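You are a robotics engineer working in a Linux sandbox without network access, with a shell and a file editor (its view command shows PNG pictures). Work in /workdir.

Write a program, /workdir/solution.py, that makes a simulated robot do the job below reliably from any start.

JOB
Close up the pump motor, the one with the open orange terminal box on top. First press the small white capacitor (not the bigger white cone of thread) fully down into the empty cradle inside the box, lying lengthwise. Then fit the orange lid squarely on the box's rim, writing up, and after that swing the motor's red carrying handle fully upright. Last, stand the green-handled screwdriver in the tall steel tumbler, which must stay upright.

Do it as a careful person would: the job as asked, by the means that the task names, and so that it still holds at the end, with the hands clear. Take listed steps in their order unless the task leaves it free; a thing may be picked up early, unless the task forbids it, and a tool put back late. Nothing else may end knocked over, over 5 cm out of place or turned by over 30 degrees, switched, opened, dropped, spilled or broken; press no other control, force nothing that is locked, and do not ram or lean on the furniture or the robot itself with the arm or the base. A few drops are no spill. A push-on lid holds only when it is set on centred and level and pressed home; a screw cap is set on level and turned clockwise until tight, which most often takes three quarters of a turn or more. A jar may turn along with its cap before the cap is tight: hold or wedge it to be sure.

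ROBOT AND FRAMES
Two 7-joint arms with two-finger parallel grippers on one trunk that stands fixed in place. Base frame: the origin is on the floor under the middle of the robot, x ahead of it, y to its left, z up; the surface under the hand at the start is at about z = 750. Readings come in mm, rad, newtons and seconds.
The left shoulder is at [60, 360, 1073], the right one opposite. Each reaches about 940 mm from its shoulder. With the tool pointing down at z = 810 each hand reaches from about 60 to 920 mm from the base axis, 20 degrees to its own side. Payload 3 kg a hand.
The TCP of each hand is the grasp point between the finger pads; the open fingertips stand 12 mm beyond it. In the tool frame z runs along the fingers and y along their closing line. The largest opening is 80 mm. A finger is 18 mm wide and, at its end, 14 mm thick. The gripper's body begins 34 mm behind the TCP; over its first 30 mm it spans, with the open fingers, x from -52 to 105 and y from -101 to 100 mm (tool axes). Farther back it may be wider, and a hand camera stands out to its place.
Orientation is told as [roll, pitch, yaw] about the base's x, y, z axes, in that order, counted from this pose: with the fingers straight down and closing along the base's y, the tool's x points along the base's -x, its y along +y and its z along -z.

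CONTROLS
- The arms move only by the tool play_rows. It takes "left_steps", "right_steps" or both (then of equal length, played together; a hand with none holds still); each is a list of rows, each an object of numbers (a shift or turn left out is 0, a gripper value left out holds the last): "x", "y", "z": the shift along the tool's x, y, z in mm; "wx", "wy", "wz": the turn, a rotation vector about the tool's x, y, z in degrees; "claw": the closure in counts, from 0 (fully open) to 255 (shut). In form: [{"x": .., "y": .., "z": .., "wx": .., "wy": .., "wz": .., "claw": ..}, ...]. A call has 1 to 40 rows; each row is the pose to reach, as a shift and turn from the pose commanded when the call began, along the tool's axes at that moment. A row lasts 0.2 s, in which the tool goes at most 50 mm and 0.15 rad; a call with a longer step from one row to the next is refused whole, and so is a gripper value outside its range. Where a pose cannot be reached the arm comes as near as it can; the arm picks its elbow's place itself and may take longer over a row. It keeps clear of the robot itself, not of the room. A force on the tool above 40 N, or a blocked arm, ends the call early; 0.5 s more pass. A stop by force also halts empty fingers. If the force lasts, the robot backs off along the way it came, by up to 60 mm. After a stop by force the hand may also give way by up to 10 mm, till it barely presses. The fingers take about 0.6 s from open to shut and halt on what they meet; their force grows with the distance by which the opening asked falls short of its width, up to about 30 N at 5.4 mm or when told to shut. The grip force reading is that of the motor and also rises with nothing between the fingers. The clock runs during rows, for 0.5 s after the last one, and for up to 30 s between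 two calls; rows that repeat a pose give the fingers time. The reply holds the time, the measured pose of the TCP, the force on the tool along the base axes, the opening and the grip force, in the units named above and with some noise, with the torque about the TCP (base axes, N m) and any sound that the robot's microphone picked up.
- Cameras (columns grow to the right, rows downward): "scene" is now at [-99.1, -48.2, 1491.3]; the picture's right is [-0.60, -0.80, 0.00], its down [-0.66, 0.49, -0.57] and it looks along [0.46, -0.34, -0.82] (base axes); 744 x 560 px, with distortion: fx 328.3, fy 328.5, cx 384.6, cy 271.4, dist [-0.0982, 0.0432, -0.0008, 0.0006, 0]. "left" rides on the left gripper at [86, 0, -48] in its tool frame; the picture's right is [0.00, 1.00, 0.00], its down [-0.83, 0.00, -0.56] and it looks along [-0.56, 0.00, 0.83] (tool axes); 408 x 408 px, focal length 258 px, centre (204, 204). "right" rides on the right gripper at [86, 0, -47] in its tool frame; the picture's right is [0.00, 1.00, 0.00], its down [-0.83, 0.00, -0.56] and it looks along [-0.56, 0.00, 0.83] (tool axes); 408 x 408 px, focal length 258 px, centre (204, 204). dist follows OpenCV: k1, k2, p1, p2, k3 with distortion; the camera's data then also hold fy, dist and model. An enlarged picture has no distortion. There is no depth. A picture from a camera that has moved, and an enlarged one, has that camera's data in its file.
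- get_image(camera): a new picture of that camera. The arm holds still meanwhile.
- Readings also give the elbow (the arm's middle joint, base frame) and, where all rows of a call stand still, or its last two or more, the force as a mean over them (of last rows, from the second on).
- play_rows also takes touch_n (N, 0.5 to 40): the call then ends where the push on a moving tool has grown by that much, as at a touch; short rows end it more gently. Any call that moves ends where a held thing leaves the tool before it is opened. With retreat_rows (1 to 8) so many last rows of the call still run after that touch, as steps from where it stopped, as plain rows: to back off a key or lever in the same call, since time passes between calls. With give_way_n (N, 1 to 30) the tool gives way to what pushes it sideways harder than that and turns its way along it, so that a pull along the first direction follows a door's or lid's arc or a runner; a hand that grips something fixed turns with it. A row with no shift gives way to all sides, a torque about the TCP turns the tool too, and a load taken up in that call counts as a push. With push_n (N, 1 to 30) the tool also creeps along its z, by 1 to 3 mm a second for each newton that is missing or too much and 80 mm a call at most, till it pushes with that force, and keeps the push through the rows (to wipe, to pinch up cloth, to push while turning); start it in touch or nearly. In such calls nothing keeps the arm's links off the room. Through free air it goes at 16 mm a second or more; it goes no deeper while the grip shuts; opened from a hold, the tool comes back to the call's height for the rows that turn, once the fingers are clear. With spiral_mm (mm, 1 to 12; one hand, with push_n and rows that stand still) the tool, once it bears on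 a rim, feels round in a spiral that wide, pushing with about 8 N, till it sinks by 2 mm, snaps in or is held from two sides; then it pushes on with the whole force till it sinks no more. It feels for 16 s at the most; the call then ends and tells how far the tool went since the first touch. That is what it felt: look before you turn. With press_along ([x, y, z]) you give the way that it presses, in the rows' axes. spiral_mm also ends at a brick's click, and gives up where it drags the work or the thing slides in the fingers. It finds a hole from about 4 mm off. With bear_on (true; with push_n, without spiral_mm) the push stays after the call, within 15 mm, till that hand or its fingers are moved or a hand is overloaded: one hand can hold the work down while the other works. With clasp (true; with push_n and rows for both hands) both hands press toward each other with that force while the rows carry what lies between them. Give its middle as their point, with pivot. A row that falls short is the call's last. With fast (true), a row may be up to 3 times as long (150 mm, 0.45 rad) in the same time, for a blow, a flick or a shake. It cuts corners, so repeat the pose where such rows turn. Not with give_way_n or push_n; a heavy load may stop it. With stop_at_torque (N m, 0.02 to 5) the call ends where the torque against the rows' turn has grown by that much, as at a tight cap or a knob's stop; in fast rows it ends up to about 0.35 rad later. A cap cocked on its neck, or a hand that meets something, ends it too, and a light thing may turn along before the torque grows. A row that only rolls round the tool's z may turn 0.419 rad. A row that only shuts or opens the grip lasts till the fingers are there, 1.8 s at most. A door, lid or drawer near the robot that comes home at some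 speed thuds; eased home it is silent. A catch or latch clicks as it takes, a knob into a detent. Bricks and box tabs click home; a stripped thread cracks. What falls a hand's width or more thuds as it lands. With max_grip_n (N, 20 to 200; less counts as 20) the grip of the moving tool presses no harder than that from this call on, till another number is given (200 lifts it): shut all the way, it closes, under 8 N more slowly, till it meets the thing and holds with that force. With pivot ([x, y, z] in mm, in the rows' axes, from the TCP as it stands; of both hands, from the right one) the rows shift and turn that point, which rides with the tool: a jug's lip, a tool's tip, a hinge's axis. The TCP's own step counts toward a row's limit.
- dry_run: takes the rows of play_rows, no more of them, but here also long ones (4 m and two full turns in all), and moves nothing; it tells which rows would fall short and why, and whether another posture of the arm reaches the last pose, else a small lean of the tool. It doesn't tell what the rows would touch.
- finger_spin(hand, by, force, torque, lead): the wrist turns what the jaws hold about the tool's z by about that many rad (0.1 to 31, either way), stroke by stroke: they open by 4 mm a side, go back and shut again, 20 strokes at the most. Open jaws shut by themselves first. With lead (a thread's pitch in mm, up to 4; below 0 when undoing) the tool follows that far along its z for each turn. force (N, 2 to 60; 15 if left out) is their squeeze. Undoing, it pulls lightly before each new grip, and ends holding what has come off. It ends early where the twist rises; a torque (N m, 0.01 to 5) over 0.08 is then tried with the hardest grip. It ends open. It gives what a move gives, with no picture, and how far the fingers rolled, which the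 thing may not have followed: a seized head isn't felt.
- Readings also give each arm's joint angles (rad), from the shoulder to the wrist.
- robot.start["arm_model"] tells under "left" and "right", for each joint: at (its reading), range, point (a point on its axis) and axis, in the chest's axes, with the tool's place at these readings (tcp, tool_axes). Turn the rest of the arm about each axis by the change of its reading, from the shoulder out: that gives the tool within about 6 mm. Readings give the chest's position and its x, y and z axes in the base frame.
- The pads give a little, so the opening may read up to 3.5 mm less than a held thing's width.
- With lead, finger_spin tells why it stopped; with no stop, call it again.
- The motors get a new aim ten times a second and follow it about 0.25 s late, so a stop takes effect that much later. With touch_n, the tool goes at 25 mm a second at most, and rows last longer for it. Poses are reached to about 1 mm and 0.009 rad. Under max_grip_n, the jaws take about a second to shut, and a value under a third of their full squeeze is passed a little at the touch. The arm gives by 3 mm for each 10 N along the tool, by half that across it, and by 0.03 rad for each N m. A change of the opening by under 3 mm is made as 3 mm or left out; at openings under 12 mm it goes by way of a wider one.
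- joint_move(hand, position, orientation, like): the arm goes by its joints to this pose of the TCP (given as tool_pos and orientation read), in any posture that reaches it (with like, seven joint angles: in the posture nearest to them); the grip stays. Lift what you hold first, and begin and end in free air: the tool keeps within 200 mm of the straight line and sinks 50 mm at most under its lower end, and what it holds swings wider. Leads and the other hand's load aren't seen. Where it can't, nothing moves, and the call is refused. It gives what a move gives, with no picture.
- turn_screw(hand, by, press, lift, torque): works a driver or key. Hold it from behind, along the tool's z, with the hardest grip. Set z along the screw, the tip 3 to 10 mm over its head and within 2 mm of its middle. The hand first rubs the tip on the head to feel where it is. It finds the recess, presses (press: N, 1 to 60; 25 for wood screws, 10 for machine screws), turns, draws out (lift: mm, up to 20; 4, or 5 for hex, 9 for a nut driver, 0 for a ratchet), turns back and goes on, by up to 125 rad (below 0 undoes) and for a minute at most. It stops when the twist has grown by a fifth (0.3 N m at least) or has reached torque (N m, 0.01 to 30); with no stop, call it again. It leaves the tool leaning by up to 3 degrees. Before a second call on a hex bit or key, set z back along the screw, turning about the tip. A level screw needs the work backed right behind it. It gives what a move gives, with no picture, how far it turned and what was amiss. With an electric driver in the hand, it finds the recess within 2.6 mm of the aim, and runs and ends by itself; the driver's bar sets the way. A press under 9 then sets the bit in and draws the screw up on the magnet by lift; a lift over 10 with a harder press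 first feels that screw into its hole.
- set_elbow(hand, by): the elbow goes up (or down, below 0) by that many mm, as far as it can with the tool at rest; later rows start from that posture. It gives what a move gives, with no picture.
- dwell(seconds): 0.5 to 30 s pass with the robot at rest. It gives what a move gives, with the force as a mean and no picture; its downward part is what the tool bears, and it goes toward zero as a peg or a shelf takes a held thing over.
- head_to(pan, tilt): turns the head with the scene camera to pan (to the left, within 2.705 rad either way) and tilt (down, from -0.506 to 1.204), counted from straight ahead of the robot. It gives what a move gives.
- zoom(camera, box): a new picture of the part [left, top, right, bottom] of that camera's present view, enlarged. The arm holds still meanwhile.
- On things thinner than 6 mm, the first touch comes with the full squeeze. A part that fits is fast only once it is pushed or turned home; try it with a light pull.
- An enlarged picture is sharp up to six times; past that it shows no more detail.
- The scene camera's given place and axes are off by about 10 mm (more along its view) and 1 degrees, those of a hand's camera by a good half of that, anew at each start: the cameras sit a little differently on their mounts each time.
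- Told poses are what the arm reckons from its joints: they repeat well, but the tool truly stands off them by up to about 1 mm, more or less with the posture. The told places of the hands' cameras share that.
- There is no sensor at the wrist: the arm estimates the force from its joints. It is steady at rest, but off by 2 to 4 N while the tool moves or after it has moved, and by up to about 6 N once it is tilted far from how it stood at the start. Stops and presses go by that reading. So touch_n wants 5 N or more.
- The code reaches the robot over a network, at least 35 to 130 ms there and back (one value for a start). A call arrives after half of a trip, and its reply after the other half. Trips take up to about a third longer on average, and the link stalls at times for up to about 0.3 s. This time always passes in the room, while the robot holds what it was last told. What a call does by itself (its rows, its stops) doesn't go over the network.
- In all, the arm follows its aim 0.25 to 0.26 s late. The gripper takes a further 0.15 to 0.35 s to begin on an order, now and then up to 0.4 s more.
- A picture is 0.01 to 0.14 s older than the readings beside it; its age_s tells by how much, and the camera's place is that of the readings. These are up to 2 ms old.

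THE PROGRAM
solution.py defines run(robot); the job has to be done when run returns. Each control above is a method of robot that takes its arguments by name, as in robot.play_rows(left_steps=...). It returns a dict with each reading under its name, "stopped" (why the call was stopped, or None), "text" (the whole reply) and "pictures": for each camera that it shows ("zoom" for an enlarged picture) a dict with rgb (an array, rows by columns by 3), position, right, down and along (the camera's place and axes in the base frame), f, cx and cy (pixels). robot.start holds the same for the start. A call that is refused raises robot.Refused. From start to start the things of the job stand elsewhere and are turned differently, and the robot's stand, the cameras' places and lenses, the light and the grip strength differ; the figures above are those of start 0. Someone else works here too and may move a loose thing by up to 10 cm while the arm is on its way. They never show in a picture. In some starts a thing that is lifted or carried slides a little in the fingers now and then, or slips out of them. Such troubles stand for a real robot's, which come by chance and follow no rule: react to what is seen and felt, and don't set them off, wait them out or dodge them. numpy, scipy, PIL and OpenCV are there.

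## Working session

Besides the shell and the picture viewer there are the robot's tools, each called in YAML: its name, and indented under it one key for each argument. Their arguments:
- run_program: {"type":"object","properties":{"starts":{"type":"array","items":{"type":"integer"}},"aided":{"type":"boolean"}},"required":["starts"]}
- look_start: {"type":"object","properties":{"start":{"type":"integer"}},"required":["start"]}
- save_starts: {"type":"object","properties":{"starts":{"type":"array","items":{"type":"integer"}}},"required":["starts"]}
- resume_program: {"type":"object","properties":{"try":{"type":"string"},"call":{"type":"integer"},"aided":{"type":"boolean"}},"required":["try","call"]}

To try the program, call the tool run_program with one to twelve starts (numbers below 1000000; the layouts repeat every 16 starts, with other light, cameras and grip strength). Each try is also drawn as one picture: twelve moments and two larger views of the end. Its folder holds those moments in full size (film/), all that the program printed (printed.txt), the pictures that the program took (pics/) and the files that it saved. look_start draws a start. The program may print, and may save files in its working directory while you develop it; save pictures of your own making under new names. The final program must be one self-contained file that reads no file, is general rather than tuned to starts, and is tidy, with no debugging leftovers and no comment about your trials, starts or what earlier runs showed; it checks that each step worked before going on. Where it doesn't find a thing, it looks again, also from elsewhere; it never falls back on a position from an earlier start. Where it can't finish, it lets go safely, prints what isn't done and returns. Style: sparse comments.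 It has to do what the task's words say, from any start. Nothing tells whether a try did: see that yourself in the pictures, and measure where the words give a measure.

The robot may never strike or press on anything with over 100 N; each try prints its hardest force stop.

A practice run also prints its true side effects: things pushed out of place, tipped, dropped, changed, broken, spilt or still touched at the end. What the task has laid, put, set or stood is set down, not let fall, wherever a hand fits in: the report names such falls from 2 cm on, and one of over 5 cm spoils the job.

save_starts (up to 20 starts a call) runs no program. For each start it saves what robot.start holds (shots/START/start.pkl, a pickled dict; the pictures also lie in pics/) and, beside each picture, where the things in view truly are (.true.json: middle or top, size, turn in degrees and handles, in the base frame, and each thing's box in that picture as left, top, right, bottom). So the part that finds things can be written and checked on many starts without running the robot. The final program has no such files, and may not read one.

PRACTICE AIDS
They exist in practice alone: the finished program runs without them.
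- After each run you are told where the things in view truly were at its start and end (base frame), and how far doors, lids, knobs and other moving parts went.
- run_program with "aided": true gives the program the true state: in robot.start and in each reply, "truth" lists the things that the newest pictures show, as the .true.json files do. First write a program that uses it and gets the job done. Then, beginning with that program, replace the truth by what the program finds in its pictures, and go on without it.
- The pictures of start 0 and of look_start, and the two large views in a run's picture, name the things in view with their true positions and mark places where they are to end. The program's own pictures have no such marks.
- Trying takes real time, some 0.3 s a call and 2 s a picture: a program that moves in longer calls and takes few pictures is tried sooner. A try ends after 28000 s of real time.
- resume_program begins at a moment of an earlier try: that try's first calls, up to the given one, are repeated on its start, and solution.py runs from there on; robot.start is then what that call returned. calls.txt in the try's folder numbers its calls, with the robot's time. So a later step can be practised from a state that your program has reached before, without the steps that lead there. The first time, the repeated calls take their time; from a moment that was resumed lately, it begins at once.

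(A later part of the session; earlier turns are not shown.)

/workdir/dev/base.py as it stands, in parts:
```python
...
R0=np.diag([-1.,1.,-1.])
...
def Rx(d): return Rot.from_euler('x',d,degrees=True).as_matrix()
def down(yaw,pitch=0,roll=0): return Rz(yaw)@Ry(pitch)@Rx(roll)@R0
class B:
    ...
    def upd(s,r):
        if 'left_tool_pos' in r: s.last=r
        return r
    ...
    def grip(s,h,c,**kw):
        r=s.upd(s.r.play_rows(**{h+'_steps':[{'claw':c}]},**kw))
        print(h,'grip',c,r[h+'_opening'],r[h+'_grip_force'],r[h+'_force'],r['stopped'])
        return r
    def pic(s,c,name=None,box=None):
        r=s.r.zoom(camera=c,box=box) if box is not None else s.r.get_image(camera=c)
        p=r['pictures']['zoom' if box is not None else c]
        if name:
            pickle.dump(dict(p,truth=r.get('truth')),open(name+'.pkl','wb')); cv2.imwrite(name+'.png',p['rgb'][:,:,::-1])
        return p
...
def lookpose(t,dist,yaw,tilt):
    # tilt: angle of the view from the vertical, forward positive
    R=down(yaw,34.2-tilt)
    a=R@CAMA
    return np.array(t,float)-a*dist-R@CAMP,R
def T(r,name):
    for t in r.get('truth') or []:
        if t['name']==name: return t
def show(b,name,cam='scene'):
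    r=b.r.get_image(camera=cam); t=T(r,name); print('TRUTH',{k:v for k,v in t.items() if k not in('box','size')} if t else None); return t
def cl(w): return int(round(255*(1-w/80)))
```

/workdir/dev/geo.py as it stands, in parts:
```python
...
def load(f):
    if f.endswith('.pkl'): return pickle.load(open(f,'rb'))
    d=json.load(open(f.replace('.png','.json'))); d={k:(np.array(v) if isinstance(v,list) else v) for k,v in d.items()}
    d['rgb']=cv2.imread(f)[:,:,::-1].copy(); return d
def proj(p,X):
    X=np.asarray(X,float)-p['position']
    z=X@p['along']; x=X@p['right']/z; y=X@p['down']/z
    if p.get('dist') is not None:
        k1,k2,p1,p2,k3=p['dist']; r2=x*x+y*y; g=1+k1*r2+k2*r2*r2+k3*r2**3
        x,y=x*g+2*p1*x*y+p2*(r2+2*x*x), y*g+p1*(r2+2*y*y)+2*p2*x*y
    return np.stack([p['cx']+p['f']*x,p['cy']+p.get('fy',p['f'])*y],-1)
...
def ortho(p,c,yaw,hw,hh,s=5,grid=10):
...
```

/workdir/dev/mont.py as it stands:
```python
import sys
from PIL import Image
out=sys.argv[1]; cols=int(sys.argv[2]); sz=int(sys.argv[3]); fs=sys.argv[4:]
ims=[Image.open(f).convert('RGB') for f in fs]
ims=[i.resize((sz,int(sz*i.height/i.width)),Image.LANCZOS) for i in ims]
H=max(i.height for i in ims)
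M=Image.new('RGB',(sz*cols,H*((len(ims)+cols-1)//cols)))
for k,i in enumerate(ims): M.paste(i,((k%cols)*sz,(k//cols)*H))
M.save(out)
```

View /workdir/pics/v.png

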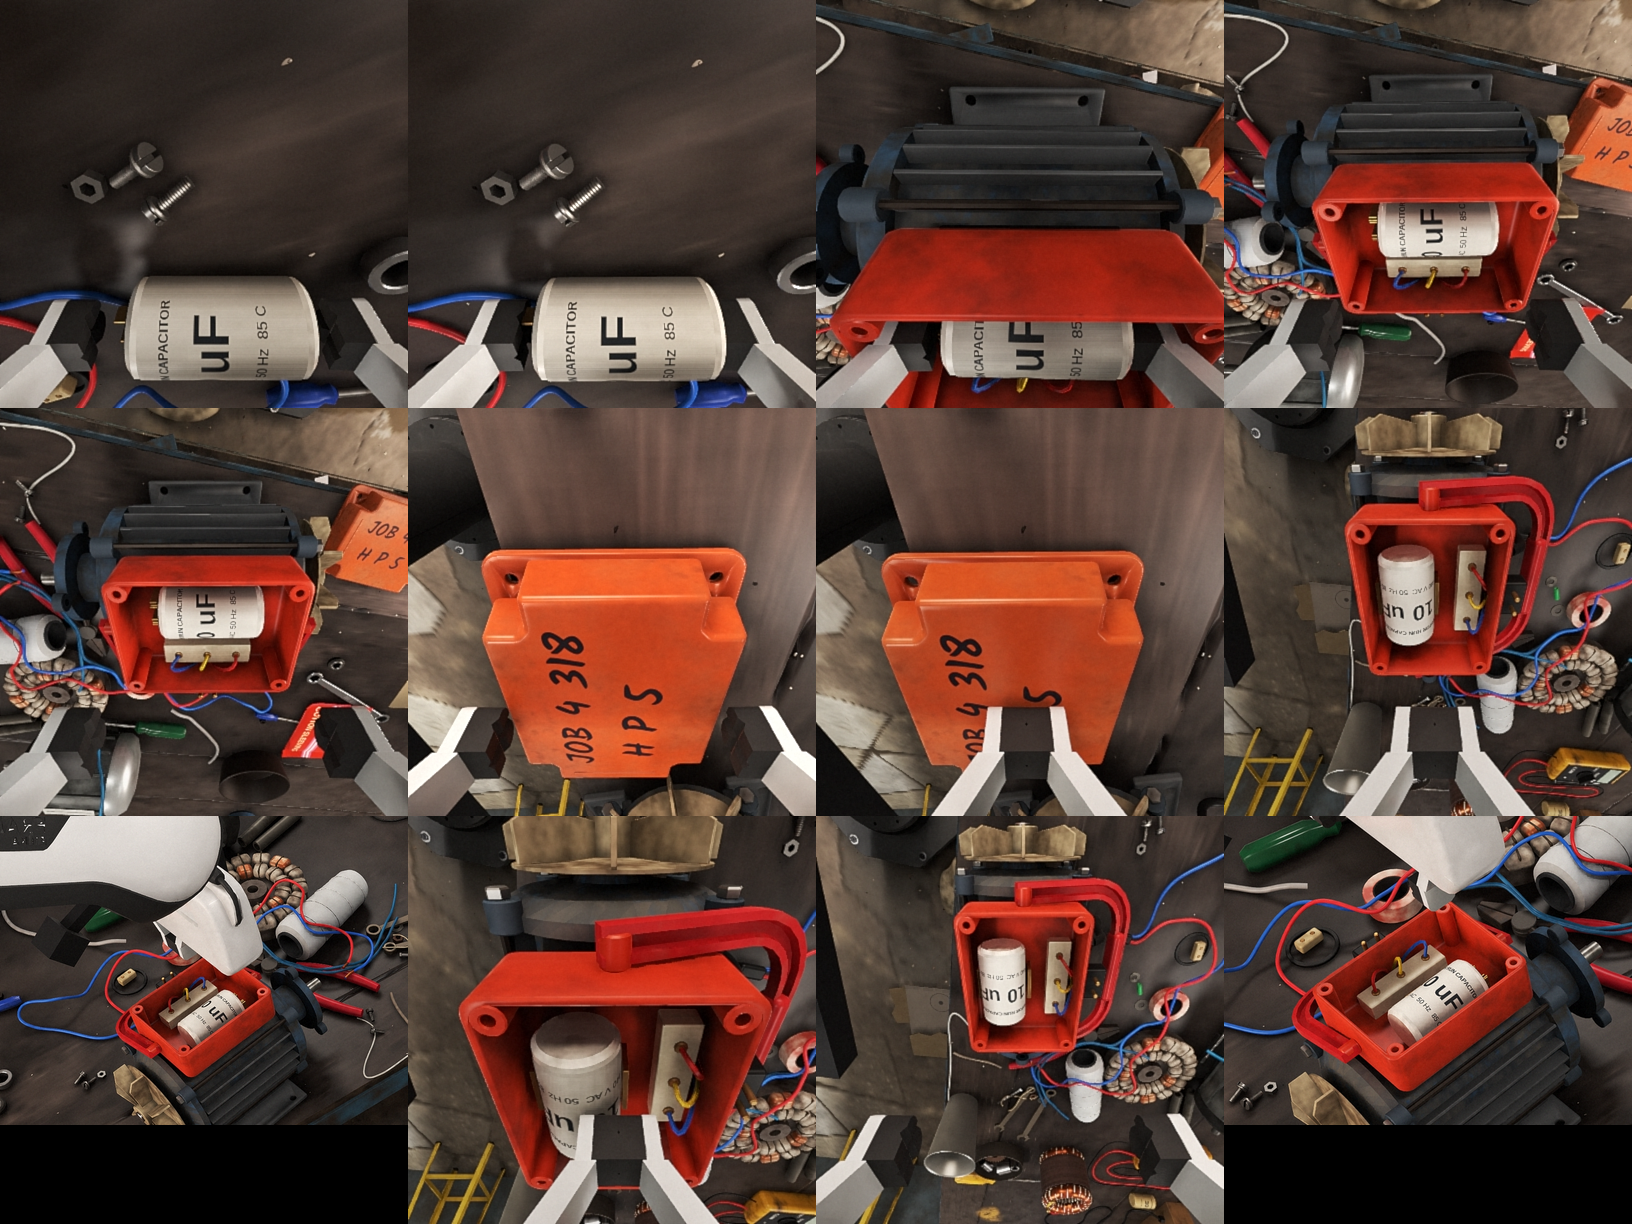

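```bash
cd /workdir && cat > dev/base2.py <<'E'
class B2(B):
    def __init__(s,robot):
        B.__init__(s,robot); s.cmd={h:B.pose(s,h) for h in('left','right')}; s.verbose=False
    def meas(s,h): return B.pose(s,h)
    def pose(s,h): return s.cmd[h]
    def move(s,h,p,R=None,step=35,ang=0.12,claw=None,tag=None,hold=0,**kw):
        if R is None: R=s.pose(h)[1]
        p=np.array(p,float); p0,Ra=s.cmd[h]
        rows=s.rows(h,p,R,step,ang,claw); rows+=[rows[-1]]*hold
        r=s.upd(s.r.play_rows(**{h+'_steps':rows},**kw))
        q,Q=s.meas(h)
        if r['stopped'] or np.linalg.norm(q-p)>5:
            d=p-p0; t=np.clip((q-p0)@d/max(d@d,1e-9),0,1)
            s.cmd[h]=(p0+t*d,Ra@Rot.from_rotvec(t*Rot.from_matrix(Ra.T@R).as_rotvec()).as_matrix())
            if np.linalg.norm(s.cmd[h][0]-q)>5: s.cmd[h]=(q,Q)
        else: s.cmd[h]=(p,R)
        snd=[l for l in r['text'].split('\n') if not l.startswith(('left','right','time','chest','head','truth','stopped'))]
        if tag or r['stopped'] or snd or np.linalg.norm(q-p)>3:
            print(tag,q,'err',np.round(q-p,1),np.round(np.degrees(Rot.from_matrix(Q@R.T).as_rotvec()),2),(r['stopped'] or '')[:60],r[h+'_force'],r[h+'_opening'],str(snd)[:150])
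        return r
    def settle(s,h,p,R,n=2,tag=None):
        for k in range(n):
            q,Q=s.meas(h); c,C=s.cmd[h]
            s.move(h,c+p-q,R@Q.T@C); q,Q=s.meas(h)
            if tag: print(tag,'settle',np.round(q-p,1),np.round(np.degrees(Rot.from_matrix(Q@R.T).as_rotvec()),2))
E
cat dev/base.py dev/base2.py > solution.py; cat >> solution.py <<'E'
def run(robot):
    b=B2(robot); h='left'; s=robot.start
    b.move('right',[445,-520,1150],down(0))
    rim=np.array(T(s,'terminal box rim')['top'])
    k=0
    for y,z in [(11,170),(11,60),(-79,60),(-169,60),(-169,170),(-79,170)]:
        b.move(h,rim+[0,0,z],down(y),tag='cal'); b.pic(h,'cal%d'%k); b.pic(h,'calz%d'%k,[64,64,344,344] if z<100 else [104,54,304,254]); k+=1
    c=T(s,'terminal box lid'); C=np.array(c['centre']); y=c['yaw']
    b.move(h,C+[0,0,280],down(y))
    b.move(h,*lookpose(C,200,y,5)); b.pic(h,'lidtop',[104,104,304,304])
    ey=down(y)[:,1]
    for off in (0,-1,1,-2,2):
        P=C+ey*off
        b.move(h,P+[0,0,32],down(y),tag='above'); b.settle(h,P+[0,0,32],down(y),2,'s'); b.pic(h,'lo%d'%off)
        r=b.move(h,b.cmd[h][0]-[0,0,20],step=4,touch_n=6,tag='off %d'%off); show(b,'terminal box lid',h)
        if not r['stopped']:
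            b.pic(h,'lin'); b.grip(h,255);  b.pic(h,'lg'); show(b,'terminal box lid',h); break
E
```

```text
(no output)
```

run_program:
  starts: [10]
  aided: true

```text
start 10: the program ran to its end; ended at 40 s after 52 calls; force stops 0; side effects: box lid is still touched; picture: runs/006_start10/film.png
truly, at the start (base frame, mm): new capacitor middle [650.0, 18.0, 766.0], turned -90.0 degrees; capacitor cradle top [465.0, -132.0, 869.0], turned -79.0 degrees; terminal box lid middle [485.0, 49.0, 763.0], turned -92.0 degrees; terminal box rim top [479.0, -129.0, 902.0], turned -79.0 degrees; carrying handle middle [536.0, -118.0, 862.0], turned to -110.0 degrees (shut -110.0, open 0.0); green screwdriver middle [800.0, -189.0, 760.0], turned -90.0 degrees; steel tumbler middle [461.0, -436.0, 807.0], turned -90.0 degrees; white thread cone middle [628.0, -347.0, 777.0], turned -69.0 degrees; thin wire offcut middle [534.0, -420.0, 757.0]; thin wire offcut middle [525.0, -421.0, 755.0]; rusty 12 mm nut middle [556.0, -409.0, 753.0], turned -21.0 degrees; long tie bolt middle [514.0, -418.0, 753.0], turned -126.0 degrees; 18 mm steel washer middle [576.0, -420.0, 751.0], turned -90.0 degrees; teal wire middle [600.0, -338.0, 761.0]; combination spanner middle [528.0, -454.0, 754.0], turned -107.0 degrees; combination spanner middle [573.0, -467.0, 754.0], turned -98.0 degrees
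truly, at the end (base frame, mm): new capacitor middle [650.0, 18.0, 766.0], turned -90.0 degrees; capacitor cradle top [465.0, -132.0, 869.0], turned -79.0 degrees; terminal box lid middle [485.0, 47.0, 763.0], turned -92.0 degrees; terminal box rim top [479.0, -129.0, 902.0], turned -79.0 degrees; carrying handle middle [536.0, -118.0, 862.0], turned to -110.0 degrees (shut -110.0, open 0.0); green screwdriver middle [800.0, -189.0, 760.0], turned -90.0 degrees; steel tumbler middle [461.0, -436.0, 807.0], turned -90.0 degrees; lid screw middle [578.0, -11.0, 753.0], turned 62.0 degrees; motor fan middle [466.0, -60.0, 812.0], turned to 0.0 degrees (shut 0.0, open 360.0); 13 mm steel nut middle [430.0, 145.0, 753.0], turned -90.0 degrees; casing bolt middle [446.0, 161.0, 753.0], turned 124.0 degrees; lid screw middle [589.0, -4.0, 753.0], turned -118.0 degrees; rusty casing bolt middle [464.0, 173.0, 753.0], turned 90.0 degrees; black motor cable middle [545.0, -94.0, 809.0]; casing bolt middle [496.0, 202.0, 753.0], turned -34.0 degrees; pump motor middle [483.0, -148.0, 826.0], turned -79.0 degrees
truly, parts that move: carrying handle turns from -110 (shut) to 0 (open) degrees: -110 at the start, -110 to -110 on the way, -110 at the end; motor fan turns from 0 (shut) to 360 (open) degrees: 0 at the start, 0 to 0 on the way, 0 at the end; pliers handle turns from 0 (shut) to 30 (open) degrees: -0 at the start, -0 to -0 on the way, -0 at the end
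04 -0.02]  [-0.9, 2.4, 0.5] 80.2 []
cal [ 479.7 -128.7 1072.1] err [0.7 0.3 0.1] [0.17 0.03 0.21]  [-0.5, 1.7, -1.3] 80.2 []
cal [ 479.1 -129.1 1071.8] err [ 0.1 -0.1 -0.2] [0.26 0.17 0.1 ]  [-0.1, 3.4, -0.5] 80.2 []
above [485.3  48.7 795.6] err [ 0.3 -0.3  0.6] [ 0.23 -0.01 -0.07]  [0.8, 0.5, 0.0] 80.2 []
s settle [-0.5  0.2 -0.7] [-0.28  0.12 -0.13]
s settle [0.4 0.3 0.4] [ 0.17 -0.01  0.38]
off 0 [485.4  48.8 789.2] err [ 0.2 -0.3 14.1] [0.12 0.23 0.18] stopped in row 4 (left hand): the force on the tool changed  [-1.0, 1.0, 0.9] 80.2 []
TRUTH {'name': 'terminal box lid', 'centre': [485.0, 49.0, 764.0], 'yaw': -92.0, 'tilt': 0, 'foot_top_z': [750.0, 777.0]}
above [484.2  49.1 794.5] err [ 0.2  0.1 -0.5] [ 0.17 -0.01 -0.13]  [-0.9, 0.7, -2.6] 80.2 []
s settle [0.2 0.2 0.5] [ 0.18  0.11 -0.13]
s settle [ 0.2  0.2 -0.6] [-0.4  -0.1   0.38]
off -1 [483.8  48.6 789.3] err [ 0.2 -0.2 14.3] [-0.06 -0.17  0.12] stopped in row 3 (left hand): the force on the tool changed  [-1.5, 1.2, -0.6] 80.2 []
TRUTH {'name': 'terminal box lid', 'centre': [485.0, 48.0, 763.0], 'yaw': -92.0, 'tilt': 0, 'foot_top_z': [750.0, 777.0]}
above [486.2  48.7 794.5] err [ 0.2 -0.3 -0.5] [-0.28  0.18 -0.19]  [-0.7, 1.0, -2.4] 80.2 []
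s settle [0.1 0.  0.2] [ 0.18  0.11 -0.07]
s settle [0.  0.1 0.2] [ 0.1  -0.4   0.38]
off 1 [485.8  48.7 789.5] err [ 0.1 -0.5 14.2] [-0.12 -0.11  0.06] stopped in row 3 (left hand): the force on the tool changed  [-1.7, 0.6, -1.0] 80.2 []
TRUTH {'name': 'terminal box lid', 'centre': [485.0, 48.0, 763.0], 'yaw': -92.0, 'tilt': 0, 'foot_top_z': [750.0, 777.0]}
above [482.8  48.9 795.4] err [-0.2 -0.2  0.4] [ 0.18  0.11 -0.13]  [-1.1, 2.5, -2.0] 80.2 []
s settle [-0.  -0.2 -1. ] [ 0.18  0.11 -0.13]
s settle [0.2 0.9 0.2] [-0.41 -0.16  0.38]
off -2 [483.7  49.1 789.2] err [ 0.5 -0.3 13.6] [-0.06 -0.06  0.06] stopped in row 3 (left hand): the force on the tool changed  [-1.1, 1.5, 1.2] 80.2 []
TRUTH {'name': 'terminal box lid', 'centre': [485.0, 47.0, 763.0], 'yaw': -92.0, 'tilt': 0, 'foot_top_z': [750.0, 777.0]}
above [486.8  49.  794.4] err [-0.2  0.1 -0.6] [0.12 0.11 0.1 ]  [-2.1, 1.6, -1.9] 80.2 []
s settle [-0.1 -0.1  0.7] [ 0.    0.   -0.02]
s settle [ 0.  -0.1 -0.5] [ 0.11 -0.   -0.02]
off 2 [486.8  48.5 789.1] err [-0.5 -0.5 14.2] [0.12 0.23 0.06] stopped in row 4 (left hand): the force on the tool changed  [-1.5, 2.7, 0.5] 80.2 []
TRUTH {'name': 'terminal box lid', 'centre': [485.0, 47.0, 763.0], 'yaw': -92.0, 'tilt': 0, 'foot_top_z': [750.0, 777.0]}
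```

```bash
cd /workdir/runs/006_start10 && python3 ../../dev/mont.py ../../pics/v.png 4 408 calz0.png calz1.png calz2.png calz3.png calz4.png calz5.png lidtop.png lo0.png
```

```text
(no output)
```

View /workdir/pics/v.png

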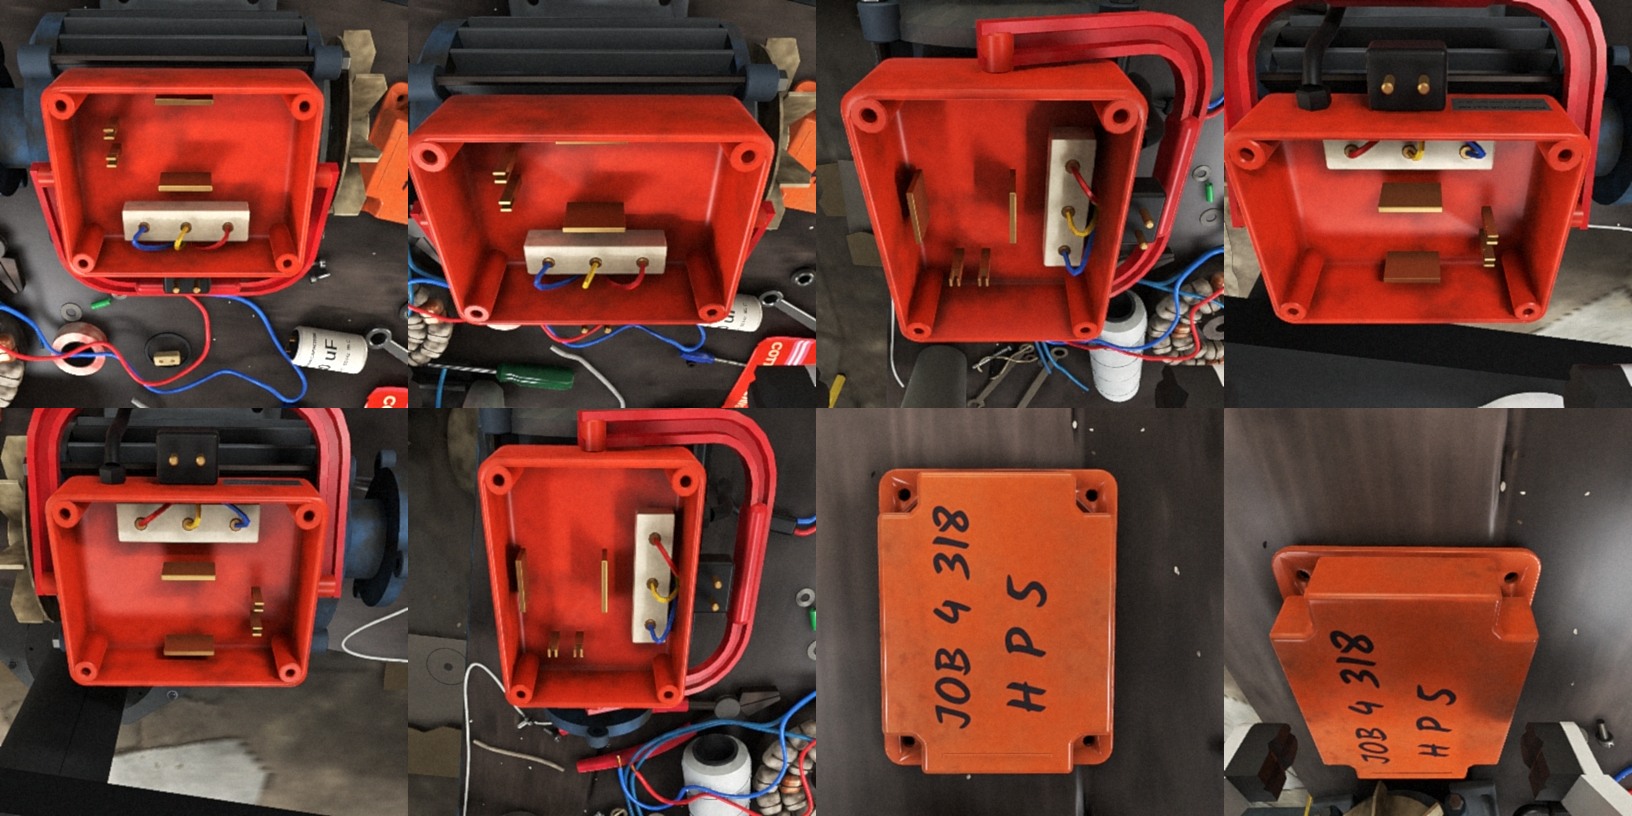

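```bash
cd /workdir && cat > dev/cal0.py <<'E'
import sys; sys.path.insert(0,'/workdir/dev')
from geo import *
from scipy.optimize import least_squares
from scipy.spatial.transform import Rotation as Rot
from scipy.ndimage import gaussian_filter
def Rzd(d): return Rot.from_euler('z',d,degrees=True).as_matrix()
def toolR(p,Rt): return Rt
def corr(p,m):
    # m in the axes of the tool
    Rt=p['Rt']; Q=Rt@Rot.from_rotvec(np.radians(m[3:6])).as_matrix()@Rt.T
    return dict(p,position=p['position']+Rt@m[:3],right=Q@p['right'],down=Q@p['down'],along=Q@p['along'])
def holeat(p,X,rad=9):
    s=5; im=ortho(p,X,0,rad+5,rad+5,s,0).astype(np.float32); g=np.log(im[...,2]+15)
    y,x=np.mgrid[-22:23,-22:23]/s; r=np.hypot(x,y)
    k=np.clip((2.1-r)*s+0.5,0,1); ring=np.clip((4.2-r)*s+.5,0,1)-k; k=ring/ring.sum()-k/k.sum()
    c=cv2.filter2D(g,-1,k.astype(np.float32)); 
    red=(im[...,2]>1.5*im[...,1])&(im[...,2]>80); c=c*(cv2.filter2D(red.astype(np.float32),-1,(ring/ring.sum()).astype(np.float32))>0.9)
    i,j=np.unravel_index(c.argmax(),c.shape); n=(rad+5)*s
    f=lambda a,b,d:(a-d)/(2*(a-2*b+d))
    return proj(p,X+np.array([(j+f(*c[i,j-1:j+2])-n)/s,-(i+f(*c[i-1:i+2,j])-n)/s,0]))
if __name__=='__main__':
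    D='runs/006_start10/'; R0=np.diag([-1.,1,-1])
    def ld(n,full):
        p=load(D+n+'.pkl'); f=load(D+full+'.pkl'); 
        C=np.array([f['right'],f['down'],f['along']]).T; C0=np.array([[0,1,0],[-.827,0,-.5623],[-.5623,0,.827]]).T
        p['Rt']=C@C0.T; return p
    ps=[ld('calz%d'%k,'cal%d'%k) for k in range(6)]
    c=np.array([479,-129,902.]); sg=np.array([[1,1],[1,-1],[-1,-1],[-1,1]])
    H=lambda b,a,bb: b[:3]+np.c_[sg*[a,bb],np.zeros(4)]@Rzd(b[3]).T
    obs=[np.array([holeat(p,X,7) for X in H(np.r_[c,-79],48,36)]) for p in ps]
    def res(x): return np.r_[np.concatenate([(proj(corr(p,x[:6]),H(x[6:10],x[10],x[11]))-o).ravel() for p,o in zip(ps,obs)]),x[:3]/20,x[3:6]/2]
    r=least_squares(res,np.r_[np.zeros(6),c,-79,48,36],loss='soft_l1'); print(np.round(r.x,2),np.round(r.fun[:-6].reshape(6,8),1))
    print(np.round(np.sqrt(np.diag(np.linalg.inv(r.jac.T@r.jac)))*0.4,2))
    m=r.x[:6]
    p=load(D+'lidtop.pkl'); p['Rt']=Rzd(-92)@Rot.from_euler('y',29.2,degrees=True).as_matrix()@R0
    a=ortho(corr(p,m),[485,49,777],-92,60,48,7)
    b=ortho(corr(ld('lo0','lo0'),m),[485,49,777],-92,60,48,7)
    d=ortho(corr(ps[0],m),r.x[6:9],r.x[9],60,48,7); e=ortho(corr(ps[5],m),r.x[6:9],r.x[9],60,48,7)
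    cv2.imwrite('pics/v.png',np.vstack([np.hstack([a,b]),np.hstack([d,e])]))
E
python3 dev/cal0.py
```

```text
Traceback (most recent call last):
  File "/workdir/dev/cal0.py", line 30, in <module>
    obs=[np.array([holeat(p,X,7) for X in H(np.r_[c,-79],48,36)]) for p in ps]
                   ~~~~~~^^^^^^^
  File "/workdir/dev/cal0.py", line 20, in holeat
    return proj(p,X+np.array([(j+f(*c[i,j-1:j+2])-n)/s,-(i+f(*c[i-1:i+2,j])-n)/s,0]))
                                                           ~^^^^^^^^^^^^^^^
TypeError: holeat.<locals>.<lambda>() missing 1 required positional argument: 'd'
```

View /workdir/pics/v.png

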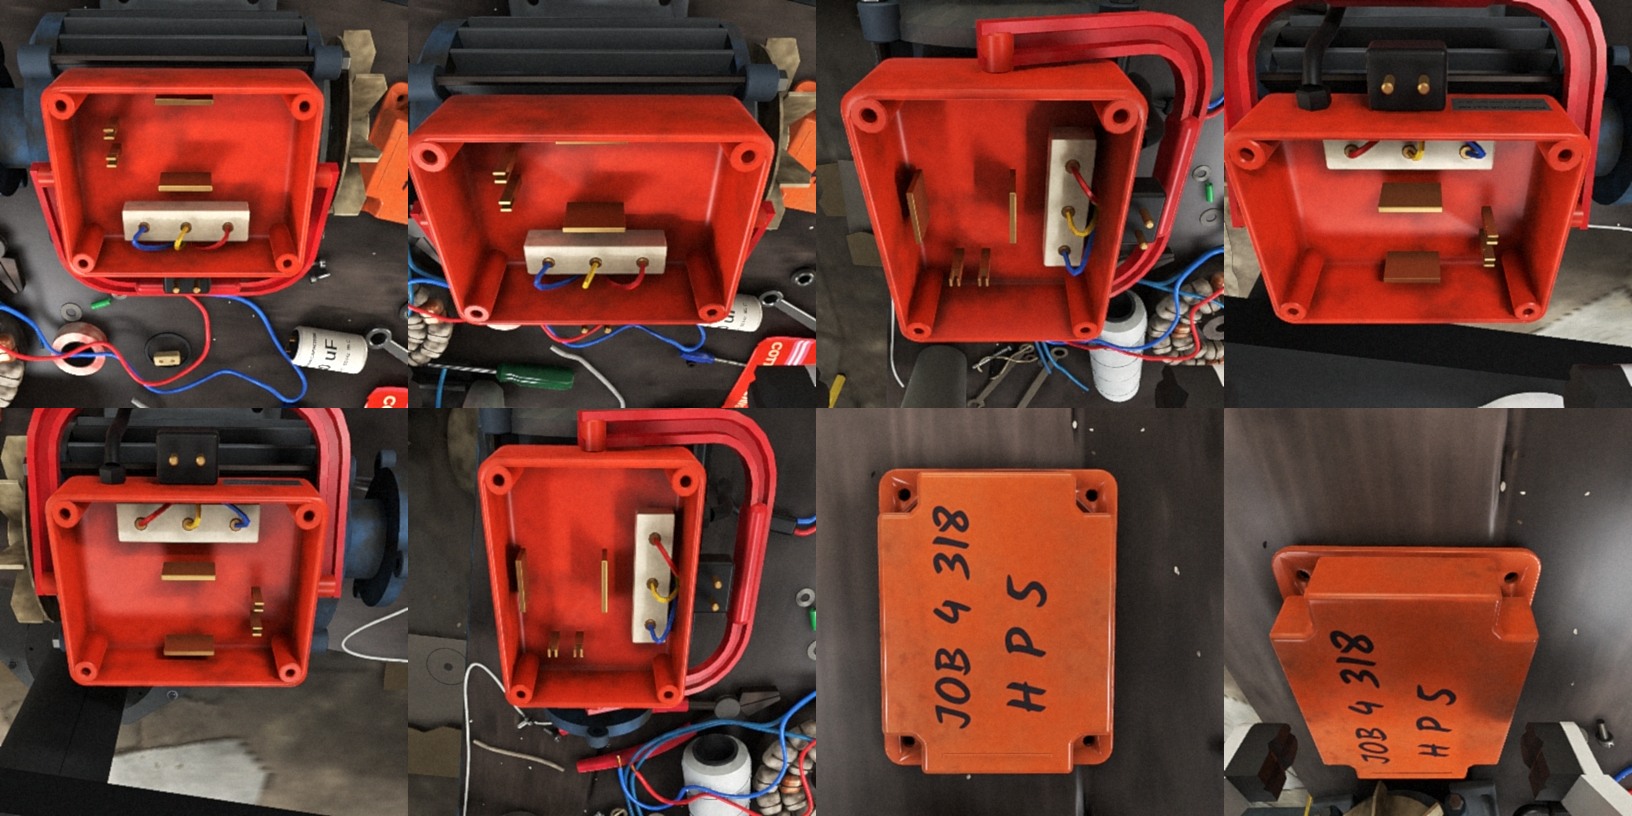

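```bash
cd /workdir && sed -i 's/    i,j=np.unravel_index(c.argmax(),c.shape); n=(rad+5)\*s/    d=c[25:-25,25:-25]; i,j=np.array(np.unravel_index(d.argmax(),d.shape))+25; n=(rad+5)*s/; s/holeat(p,X,7)/holeat(p,X,13)/; s/x\[:3\]\/20,x\[3:6\]\/2\]/x[:3]\/20,x[3:6]\/2,(x[8]-902)*5]/; s/r.fun\[:-6\]/r.fun[:-7]/' dev/cal0.py && python3 dev/cal0.py
```

```text
[-9.1000e-01  5.8400e+00  8.8500e+00 -5.2000e-01 -3.0000e-01 -3.4000e-01
  4.7893e+02 -1.3049e+02  9.0200e+02 -7.9260e+01  4.6460e+01  3.4460e+01] [[-0.2  0.6 -0.3  0.6 -0.2  0.9 -0.1  0.8]
 [13.6 12.1 -0.7 -0.7 -0.1 -0.4 -0.2 -0.2]
 [-0.3 -0.4 -0.1 -0.6 -0.  -0.5 -0.3 -0.3]
 [ 0.5  1.  -0.2  0.3  0.2  0.2  0.2  0.7]
 [ 0.1 -0.2  0.1 -0.5  0.2 -0.3  0.3 -0.3]
 [-0.1 -0.1  0.  -0.3  0.1 -0.4  0.1 -0.1]]
[0.26 1.18 0.21 0.03 0.05 0.8  0.04 0.04 0.08 0.8  0.09 0.07]
```

View /workdir/pics/v.png

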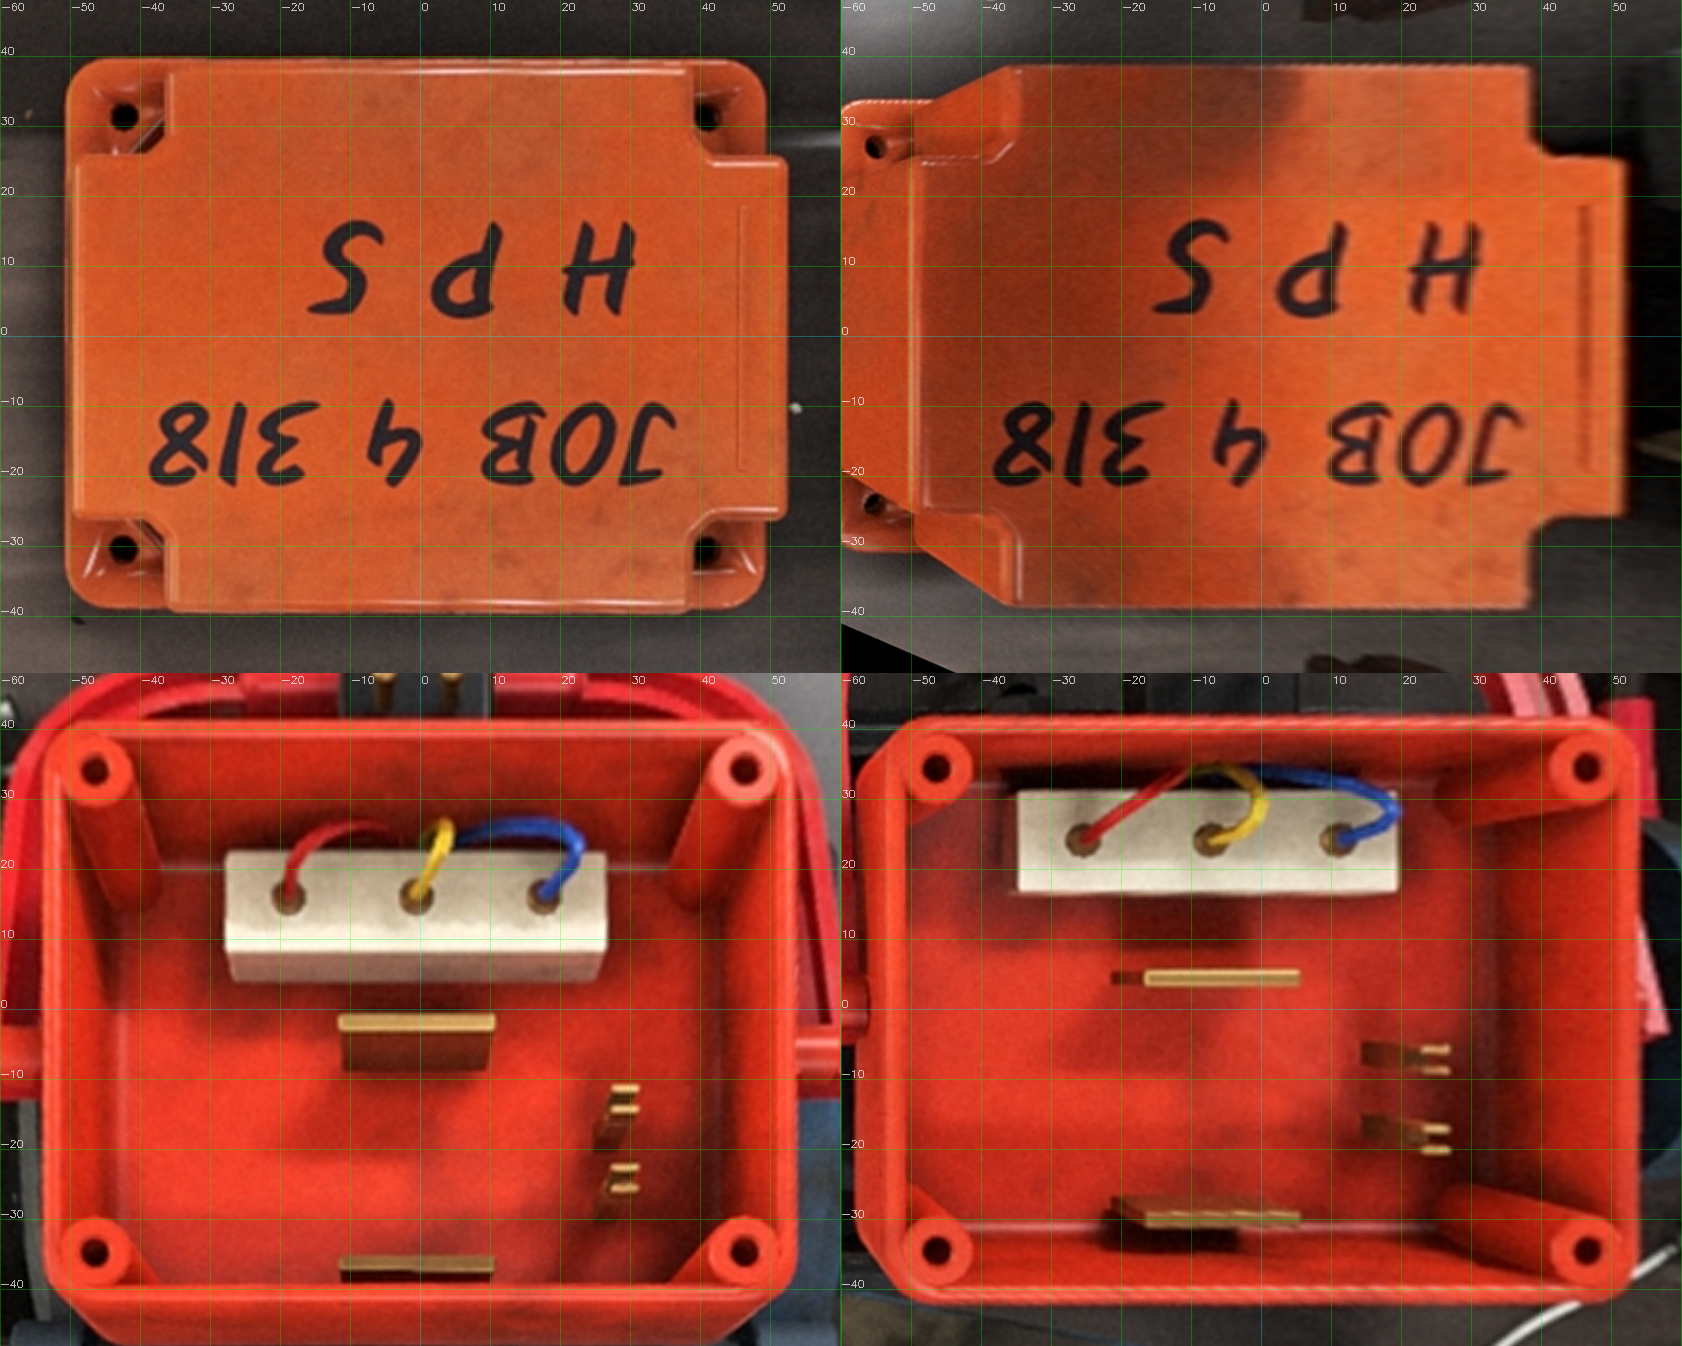

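```bash
cd /workdir && cat dev/base.py dev/base2.py > solution.py; cat >> solution.py <<'E'
def run(robot):
    b=B2(robot); h='left'; s=robot.start
    c=T(s,'terminal box lid'); C=np.array(c['centre']); y=c['yaw']; C[2]=777
    b.move(h,C+[0,0,200],down(y))
    R=down(y); ey=R[:,1]; ex=R[:,0]
    def st():
        t=T(robot.get_image(camera=h),'terminal box lid'); return t['centre'],t['yaw'],t['tilt']
    for sgn in (1,-1):
        Rt=R@Rx(12*sgn)
        tip=np.array([0,40.*sgn,12])
        for v in (46,44,42.5,41,40,39,38):
            P=C+ey*v*sgn-Rt@tip
            b.move(h,P+[0,0,8],Rt)
            r=b.move(h,P+[0,0,-7],Rt,step=3,touch_n=6)
            q,Q=b.meas(h); d=q+Q@tip-C
            print('PROBE',sgn,v,'inner edge v %.1f z %.1f'%(d@ey,d[2]),bool(r['stopped']))
            b.move(h,P+[0,0,8],Rt)
        print(st())
        b.move(h,C+[0,0,40],R)
    C[:2]=st()[0][:2]
    P=C+ex*49
    b.move(h,P+[0,0,25],R,claw=cl(62),hold=3)
    r=b.move(h,P+[0,0,-5],R,step=3,touch_n=6,tag='PROBE tab'); b.pic(h,'tab0')
    if not r['stopped']:
        b.grip(h,255); b.move(h,P+[0,0,30],R,step=5,tag='PROBE lift'); print('PROBE',st()); b.pic(h,'tab1')
        b.move(h,P+[0,0,-5],R,step=5,touch_n=6)
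    b.grip(h,0); b.move(h,P+[0,0,60],R)
E
```

```text
(no output)
```

run_program:
  starts: [10]
  aided: true

```text
start 10: the program ran to its end; ended at 60 s after 58 calls; force stops 0; side effects: none; picture: runs/007_start10/film.png
truly, at the start (base frame, mm): new capacitor middle [650.0, 18.0, 766.0], turned -90.0 degrees; capacitor cradle top [465.0, -132.0, 869.0], turned -79.0 degrees; terminal box lid middle [485.0, 49.0, 763.0], turned -92.0 degrees; terminal box rim top [479.0, -129.0, 902.0], turned -79.0 degrees; carrying handle middle [536.0, -118.0, 862.0], turned to -110.0 degrees (shut -110.0, open 0.0); green screwdriver middle [800.0, -189.0, 760.0], turned -90.0 degrees; steel tumbler middle [461.0, -436.0, 807.0], turned -90.0 degrees; white thread cone middle [628.0, -347.0, 777.0], turned -69.0 degrees; thin wire offcut middle [534.0, -420.0, 757.0]; thin wire offcut middle [525.0, -421.0, 755.0]; rusty 12 mm nut middle [556.0, -409.0, 753.0], turned -21.0 degrees; long tie bolt middle [514.0, -418.0, 753.0], turned -126.0 degrees; 18 mm steel washer middle [576.0, -420.0, 751.0], turned -90.0 degrees; teal wire middle [600.0, -338.0, 761.0]; combination spanner middle [528.0, -454.0, 754.0], turned -107.0 degrees; combination spanner middle [573.0, -467.0, 754.0], turned -98.0 degrees
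truly, at the end (base frame, mm): new capacitor middle [650.0, 18.0, 766.0], turned -90.0 degrees; capacitor cradle top [465.0, -132.0, 869.0], turned -79.0 degrees; terminal box lid middle [484.0, 49.0, 763.0], turned -92.0 degrees; terminal box rim top [479.0, -129.0, 902.0], turned -79.0 degrees; carrying handle middle [536.0, -118.0, 862.0], turned to -110.0 degrees (shut -110.0, open 0.0); green screwdriver middle [800.0, -189.0, 760.0], turned -90.0 degrees; steel tumbler middle [461.0, -436.0, 807.0], turned -90.0 degrees; casing bolt middle [446.0, 161.0, 753.0], turned 124.0 degrees; 13 mm steel nut middle [430.0, 145.0, 753.0], turned -90.0 degrees; rusty casing bolt middle [464.0, 173.0, 753.0], turned 90.0 degrees; casing bolt middle [496.0, 202.0, 753.0], turned -34.0 degrees; shaft seal middle [606.0, 83.0, 753.0], turned -90.0 degrees; motor fan middle [466.0, -60.0, 812.0], turned to 0.0 degrees (shut 0.0, open 360.0); lid screw middle [578.0, -11.0, 753.0], turned 62.0 degrees; lid screw middle [589.0, -4.0, 753.0], turned -118.0 degrees; brass impeller middle [435.0, 252.0, 757.0], turned -90.0 degrees
truly, parts that move: carrying handle turns from -110 (shut) to 0 (open) degrees: -110 at the start, -110 to -110 on the way, -110 at the end; motor fan turns from 0 (shut) to 360 (open) degrees: 0 at the start, 0 to 0 on the way, 0 at the end
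PROBE 1 46 inner edge v 45.4 z -7.2 False
PROBE 1 44 inner edge v 44.4 z -6.7 False
PROBE 1 42.5 inner edge v 42.2 z -6.6 False
PROBE 1 41 inner edge v 41.3 z -7.4 False
PROBE 1 40 inner edge v 39.8 z -7.4 False
PROBE 1 39 inner edge v 39.2 z -7.2 False
None [486.6  48.6 797.1] err [ 0.2 -0.4  7. ] [-0.   -0.08 -0.02] stopped in row 5 (left hand): the force on the tool changed  [-1.1, 1.8, 1.2] 79.8 []
PROBE 1 38 inner edge v 38.3 z 0.1 True
([483.0, 49.0, 763.0], -92.0, 0)
PROBE -1 46 inner edge v -45.8 z -7.6 False
PROBE -1 44 inner edge v -44.1 z -7.5 False
PROBE -1 42.5 inner edge v -42.7 z -7.2 False
None [480.9  49.1 797.6] err [ 0.3 -0.1  7.5] [-0.01 -0.2  -0.02] stopped in row 4 (left hand): the force on the tool changed  [0.5, -0.2, 2.3] 80.2 []
PROBE -1 41 inner edge v -40.7 z 0.4 True
None [481.7  48.9 797.6] err [ 0.1 -0.2  7.5] [-0.01 -0.2  -0.02] stopped in row 4 (left hand): the force on the tool changed  [0.9, 1.2, 0.0] 80.2 []
PROBE -1 40 inner edge v -39.9 z 0.4 True
None [482.4  49.2 798. ] err [-0.2  0.1  7.9] [-0.01 -0.2  -0.02] stopped in row 5 (left hand): the force on the tool changed  [0.6, 1.8, 0.1] 80.2 []
PROBE -1 39 inner edge v -39.2 z 0.8 True
None [484.2  48.9 798.4] err [ 0.6 -0.1  8.3] [-0.01 -0.2  -0.02] stopped in row 4 (left hand): the force on the tool changed  [2.0, 1.9, -0.6] 80.2 []
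PROBE -1 38 inner edge v -37.4 z 1.2 True
([484.0, 48.0, 763.0], -92.0, 0)
PROBE tab [485.2  97.  771.9] err [-0.5  0.  -0.1] [-0.11  0.23 -0.19]  [0.1, 1.6, 0.3] 61.9 []
left grip 255 54.7 31.9 [0.2, 1.5, 0.3] None
PROBE lift [485.3  97.3 807.2] err [-0.4  0.3  0.2] [-0.11  0.23 -0.19]  [0.1, 2.6, -3.7] 54.7 []
PROBE ([484.0, 48.0, 799.0], -92.0, 0)
left grip 0 79.4 0.0 [-0.5, 1.7, 0.0] None
```

```bash
cd /workdir && grep -v '^None' runs/007_start10/printed.txt | cut -c1-170
```

```text
PROBE 1 46 inner edge v 45.4 z -7.2 False
PROBE 1 44 inner edge v 44.4 z -6.7 False
PROBE 1 42.5 inner edge v 42.2 z -6.6 False
PROBE 1 41 inner edge v 41.3 z -7.4 False
PROBE 1 40 inner edge v 39.8 z -7.4 False
PROBE 1 39 inner edge v 39.2 z -7.2 False
PROBE 1 38 inner edge v 38.3 z 0.1 True
([483.0, 49.0, 763.0], -92.0, 0)
PROBE -1 46 inner edge v -45.8 z -7.6 False
PROBE -1 44 inner edge v -44.1 z -7.5 False
PROBE -1 42.5 inner edge v -42.7 z -7.2 False
PROBE -1 41 inner edge v -40.7 z 0.4 True
PROBE -1 40 inner edge v -39.9 z 0.4 True
PROBE -1 39 inner edge v -39.2 z 0.8 True
PROBE -1 38 inner edge v -37.4 z 1.2 True
([484.0, 48.0, 763.0], -92.0, 0)
PROBE tab [485.2  97.  771.9] err [-0.5  0.  -0.1] [-0.11  0.23 -0.19]  [0.1, 1.6, 0.3] 61.9 []
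left grip 255 54.7 31.9 [0.2, 1.5, 0.3] None
PROBE lift [485.3  97.3 807.2] err [-0.4  0.3  0.2] [-0.11  0.23 -0.19]  [0.1, 2.6, -3.7] 54.7 []
PROBE ([484.0, 48.0, 799.0], -92.0, 0)
left grip 0 79.4 0.0 [-0.5, 1.7, 0.0] None
```

```bash
cd /workdir && cat > dev/t.py <<'E'
from cal0 import *
D='runs/006_start10/'
def ld(n,full):
    p=load(D+n+'.pkl'); f=load(D+full+'.pkl'); 
    C=np.array([f['right'],f['down'],f['along']]).T; C0=np.array([[0,1,0],[-.827,0,-.5623],[-.5623,0,.827]]).T
    p['Rt']=C@C0.T; return corr(p,np.array([-.91,5.84,8.85,-.52,-.3,-.34]))
ps=[ld('calz%d'%k,'cal%d'%k) for k in range(6)]
c=np.array([478.93,-130.49,902]); Rb=Rzd(-79.26)
def t(name,obs):
    X,e=tri([ps[k] for k in obs],[np.array(v,float) for v in obs.values()]); print(name,np.round(Rb.T@(X-c),1),np.abs(e).max())
t('pin-',{3:(165,85),4:(173,54),5:(309,200)})
t('pin+',{3:(199,86),4:(199,54),5:(309,171)})
t('pin-',{3:(165,85),4:(173,54),5:(309,171)})
t('pin+',{3:(199,86),4:(199,54),5:(309,200)})
ims=[]
for k in (2,5,4):
    im=cv2.resize(ps[k]['rgb'][:,:,::-1],None,fx=1.5,fy=1.5,interpolation=cv2.INTER_CUBIC)
    def pl(P,col): cv2.polylines(im,[np.round((proj(ps[k],np.array(P)@Rb.T+c))*1.5*8).astype(np.int32)],False,col,1,cv2.LINE_AA,3)
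    a=np.radians(110); hv=lambda u,r:[u,r*np.sin(a),-19+r*np.cos(a)]
    pl([hv(-61,0),hv(-61,55),hv(-38,78),hv(38,78),hv(61,55),hv(61,0)],(0,255,0))
    for z in (-10,-26): pl([[-12,42,z],[-12,56,z],[12,56,z],[12,42,z]],(255,255,0))
    for v in(-14.3-17.5,-14.3+17.5): pl([[-12,v,-33],[-12,v,-14],[12,v,-14],[12,v,-33]],(255,255,0))
    ims.append(im)
cv2.imwrite('pics/v.png',np.hstack(ims))
E
python3 dev/t.py
```

```text
pin- [-2.6 53.6  6.1] 12.5
pin+ [  2.2  51.3 -18.4] 10.5
pin- [-5.5 51.9 -9. ] 2.2
pin+ [ 4.6 52.9 -3.4] 2.6
```

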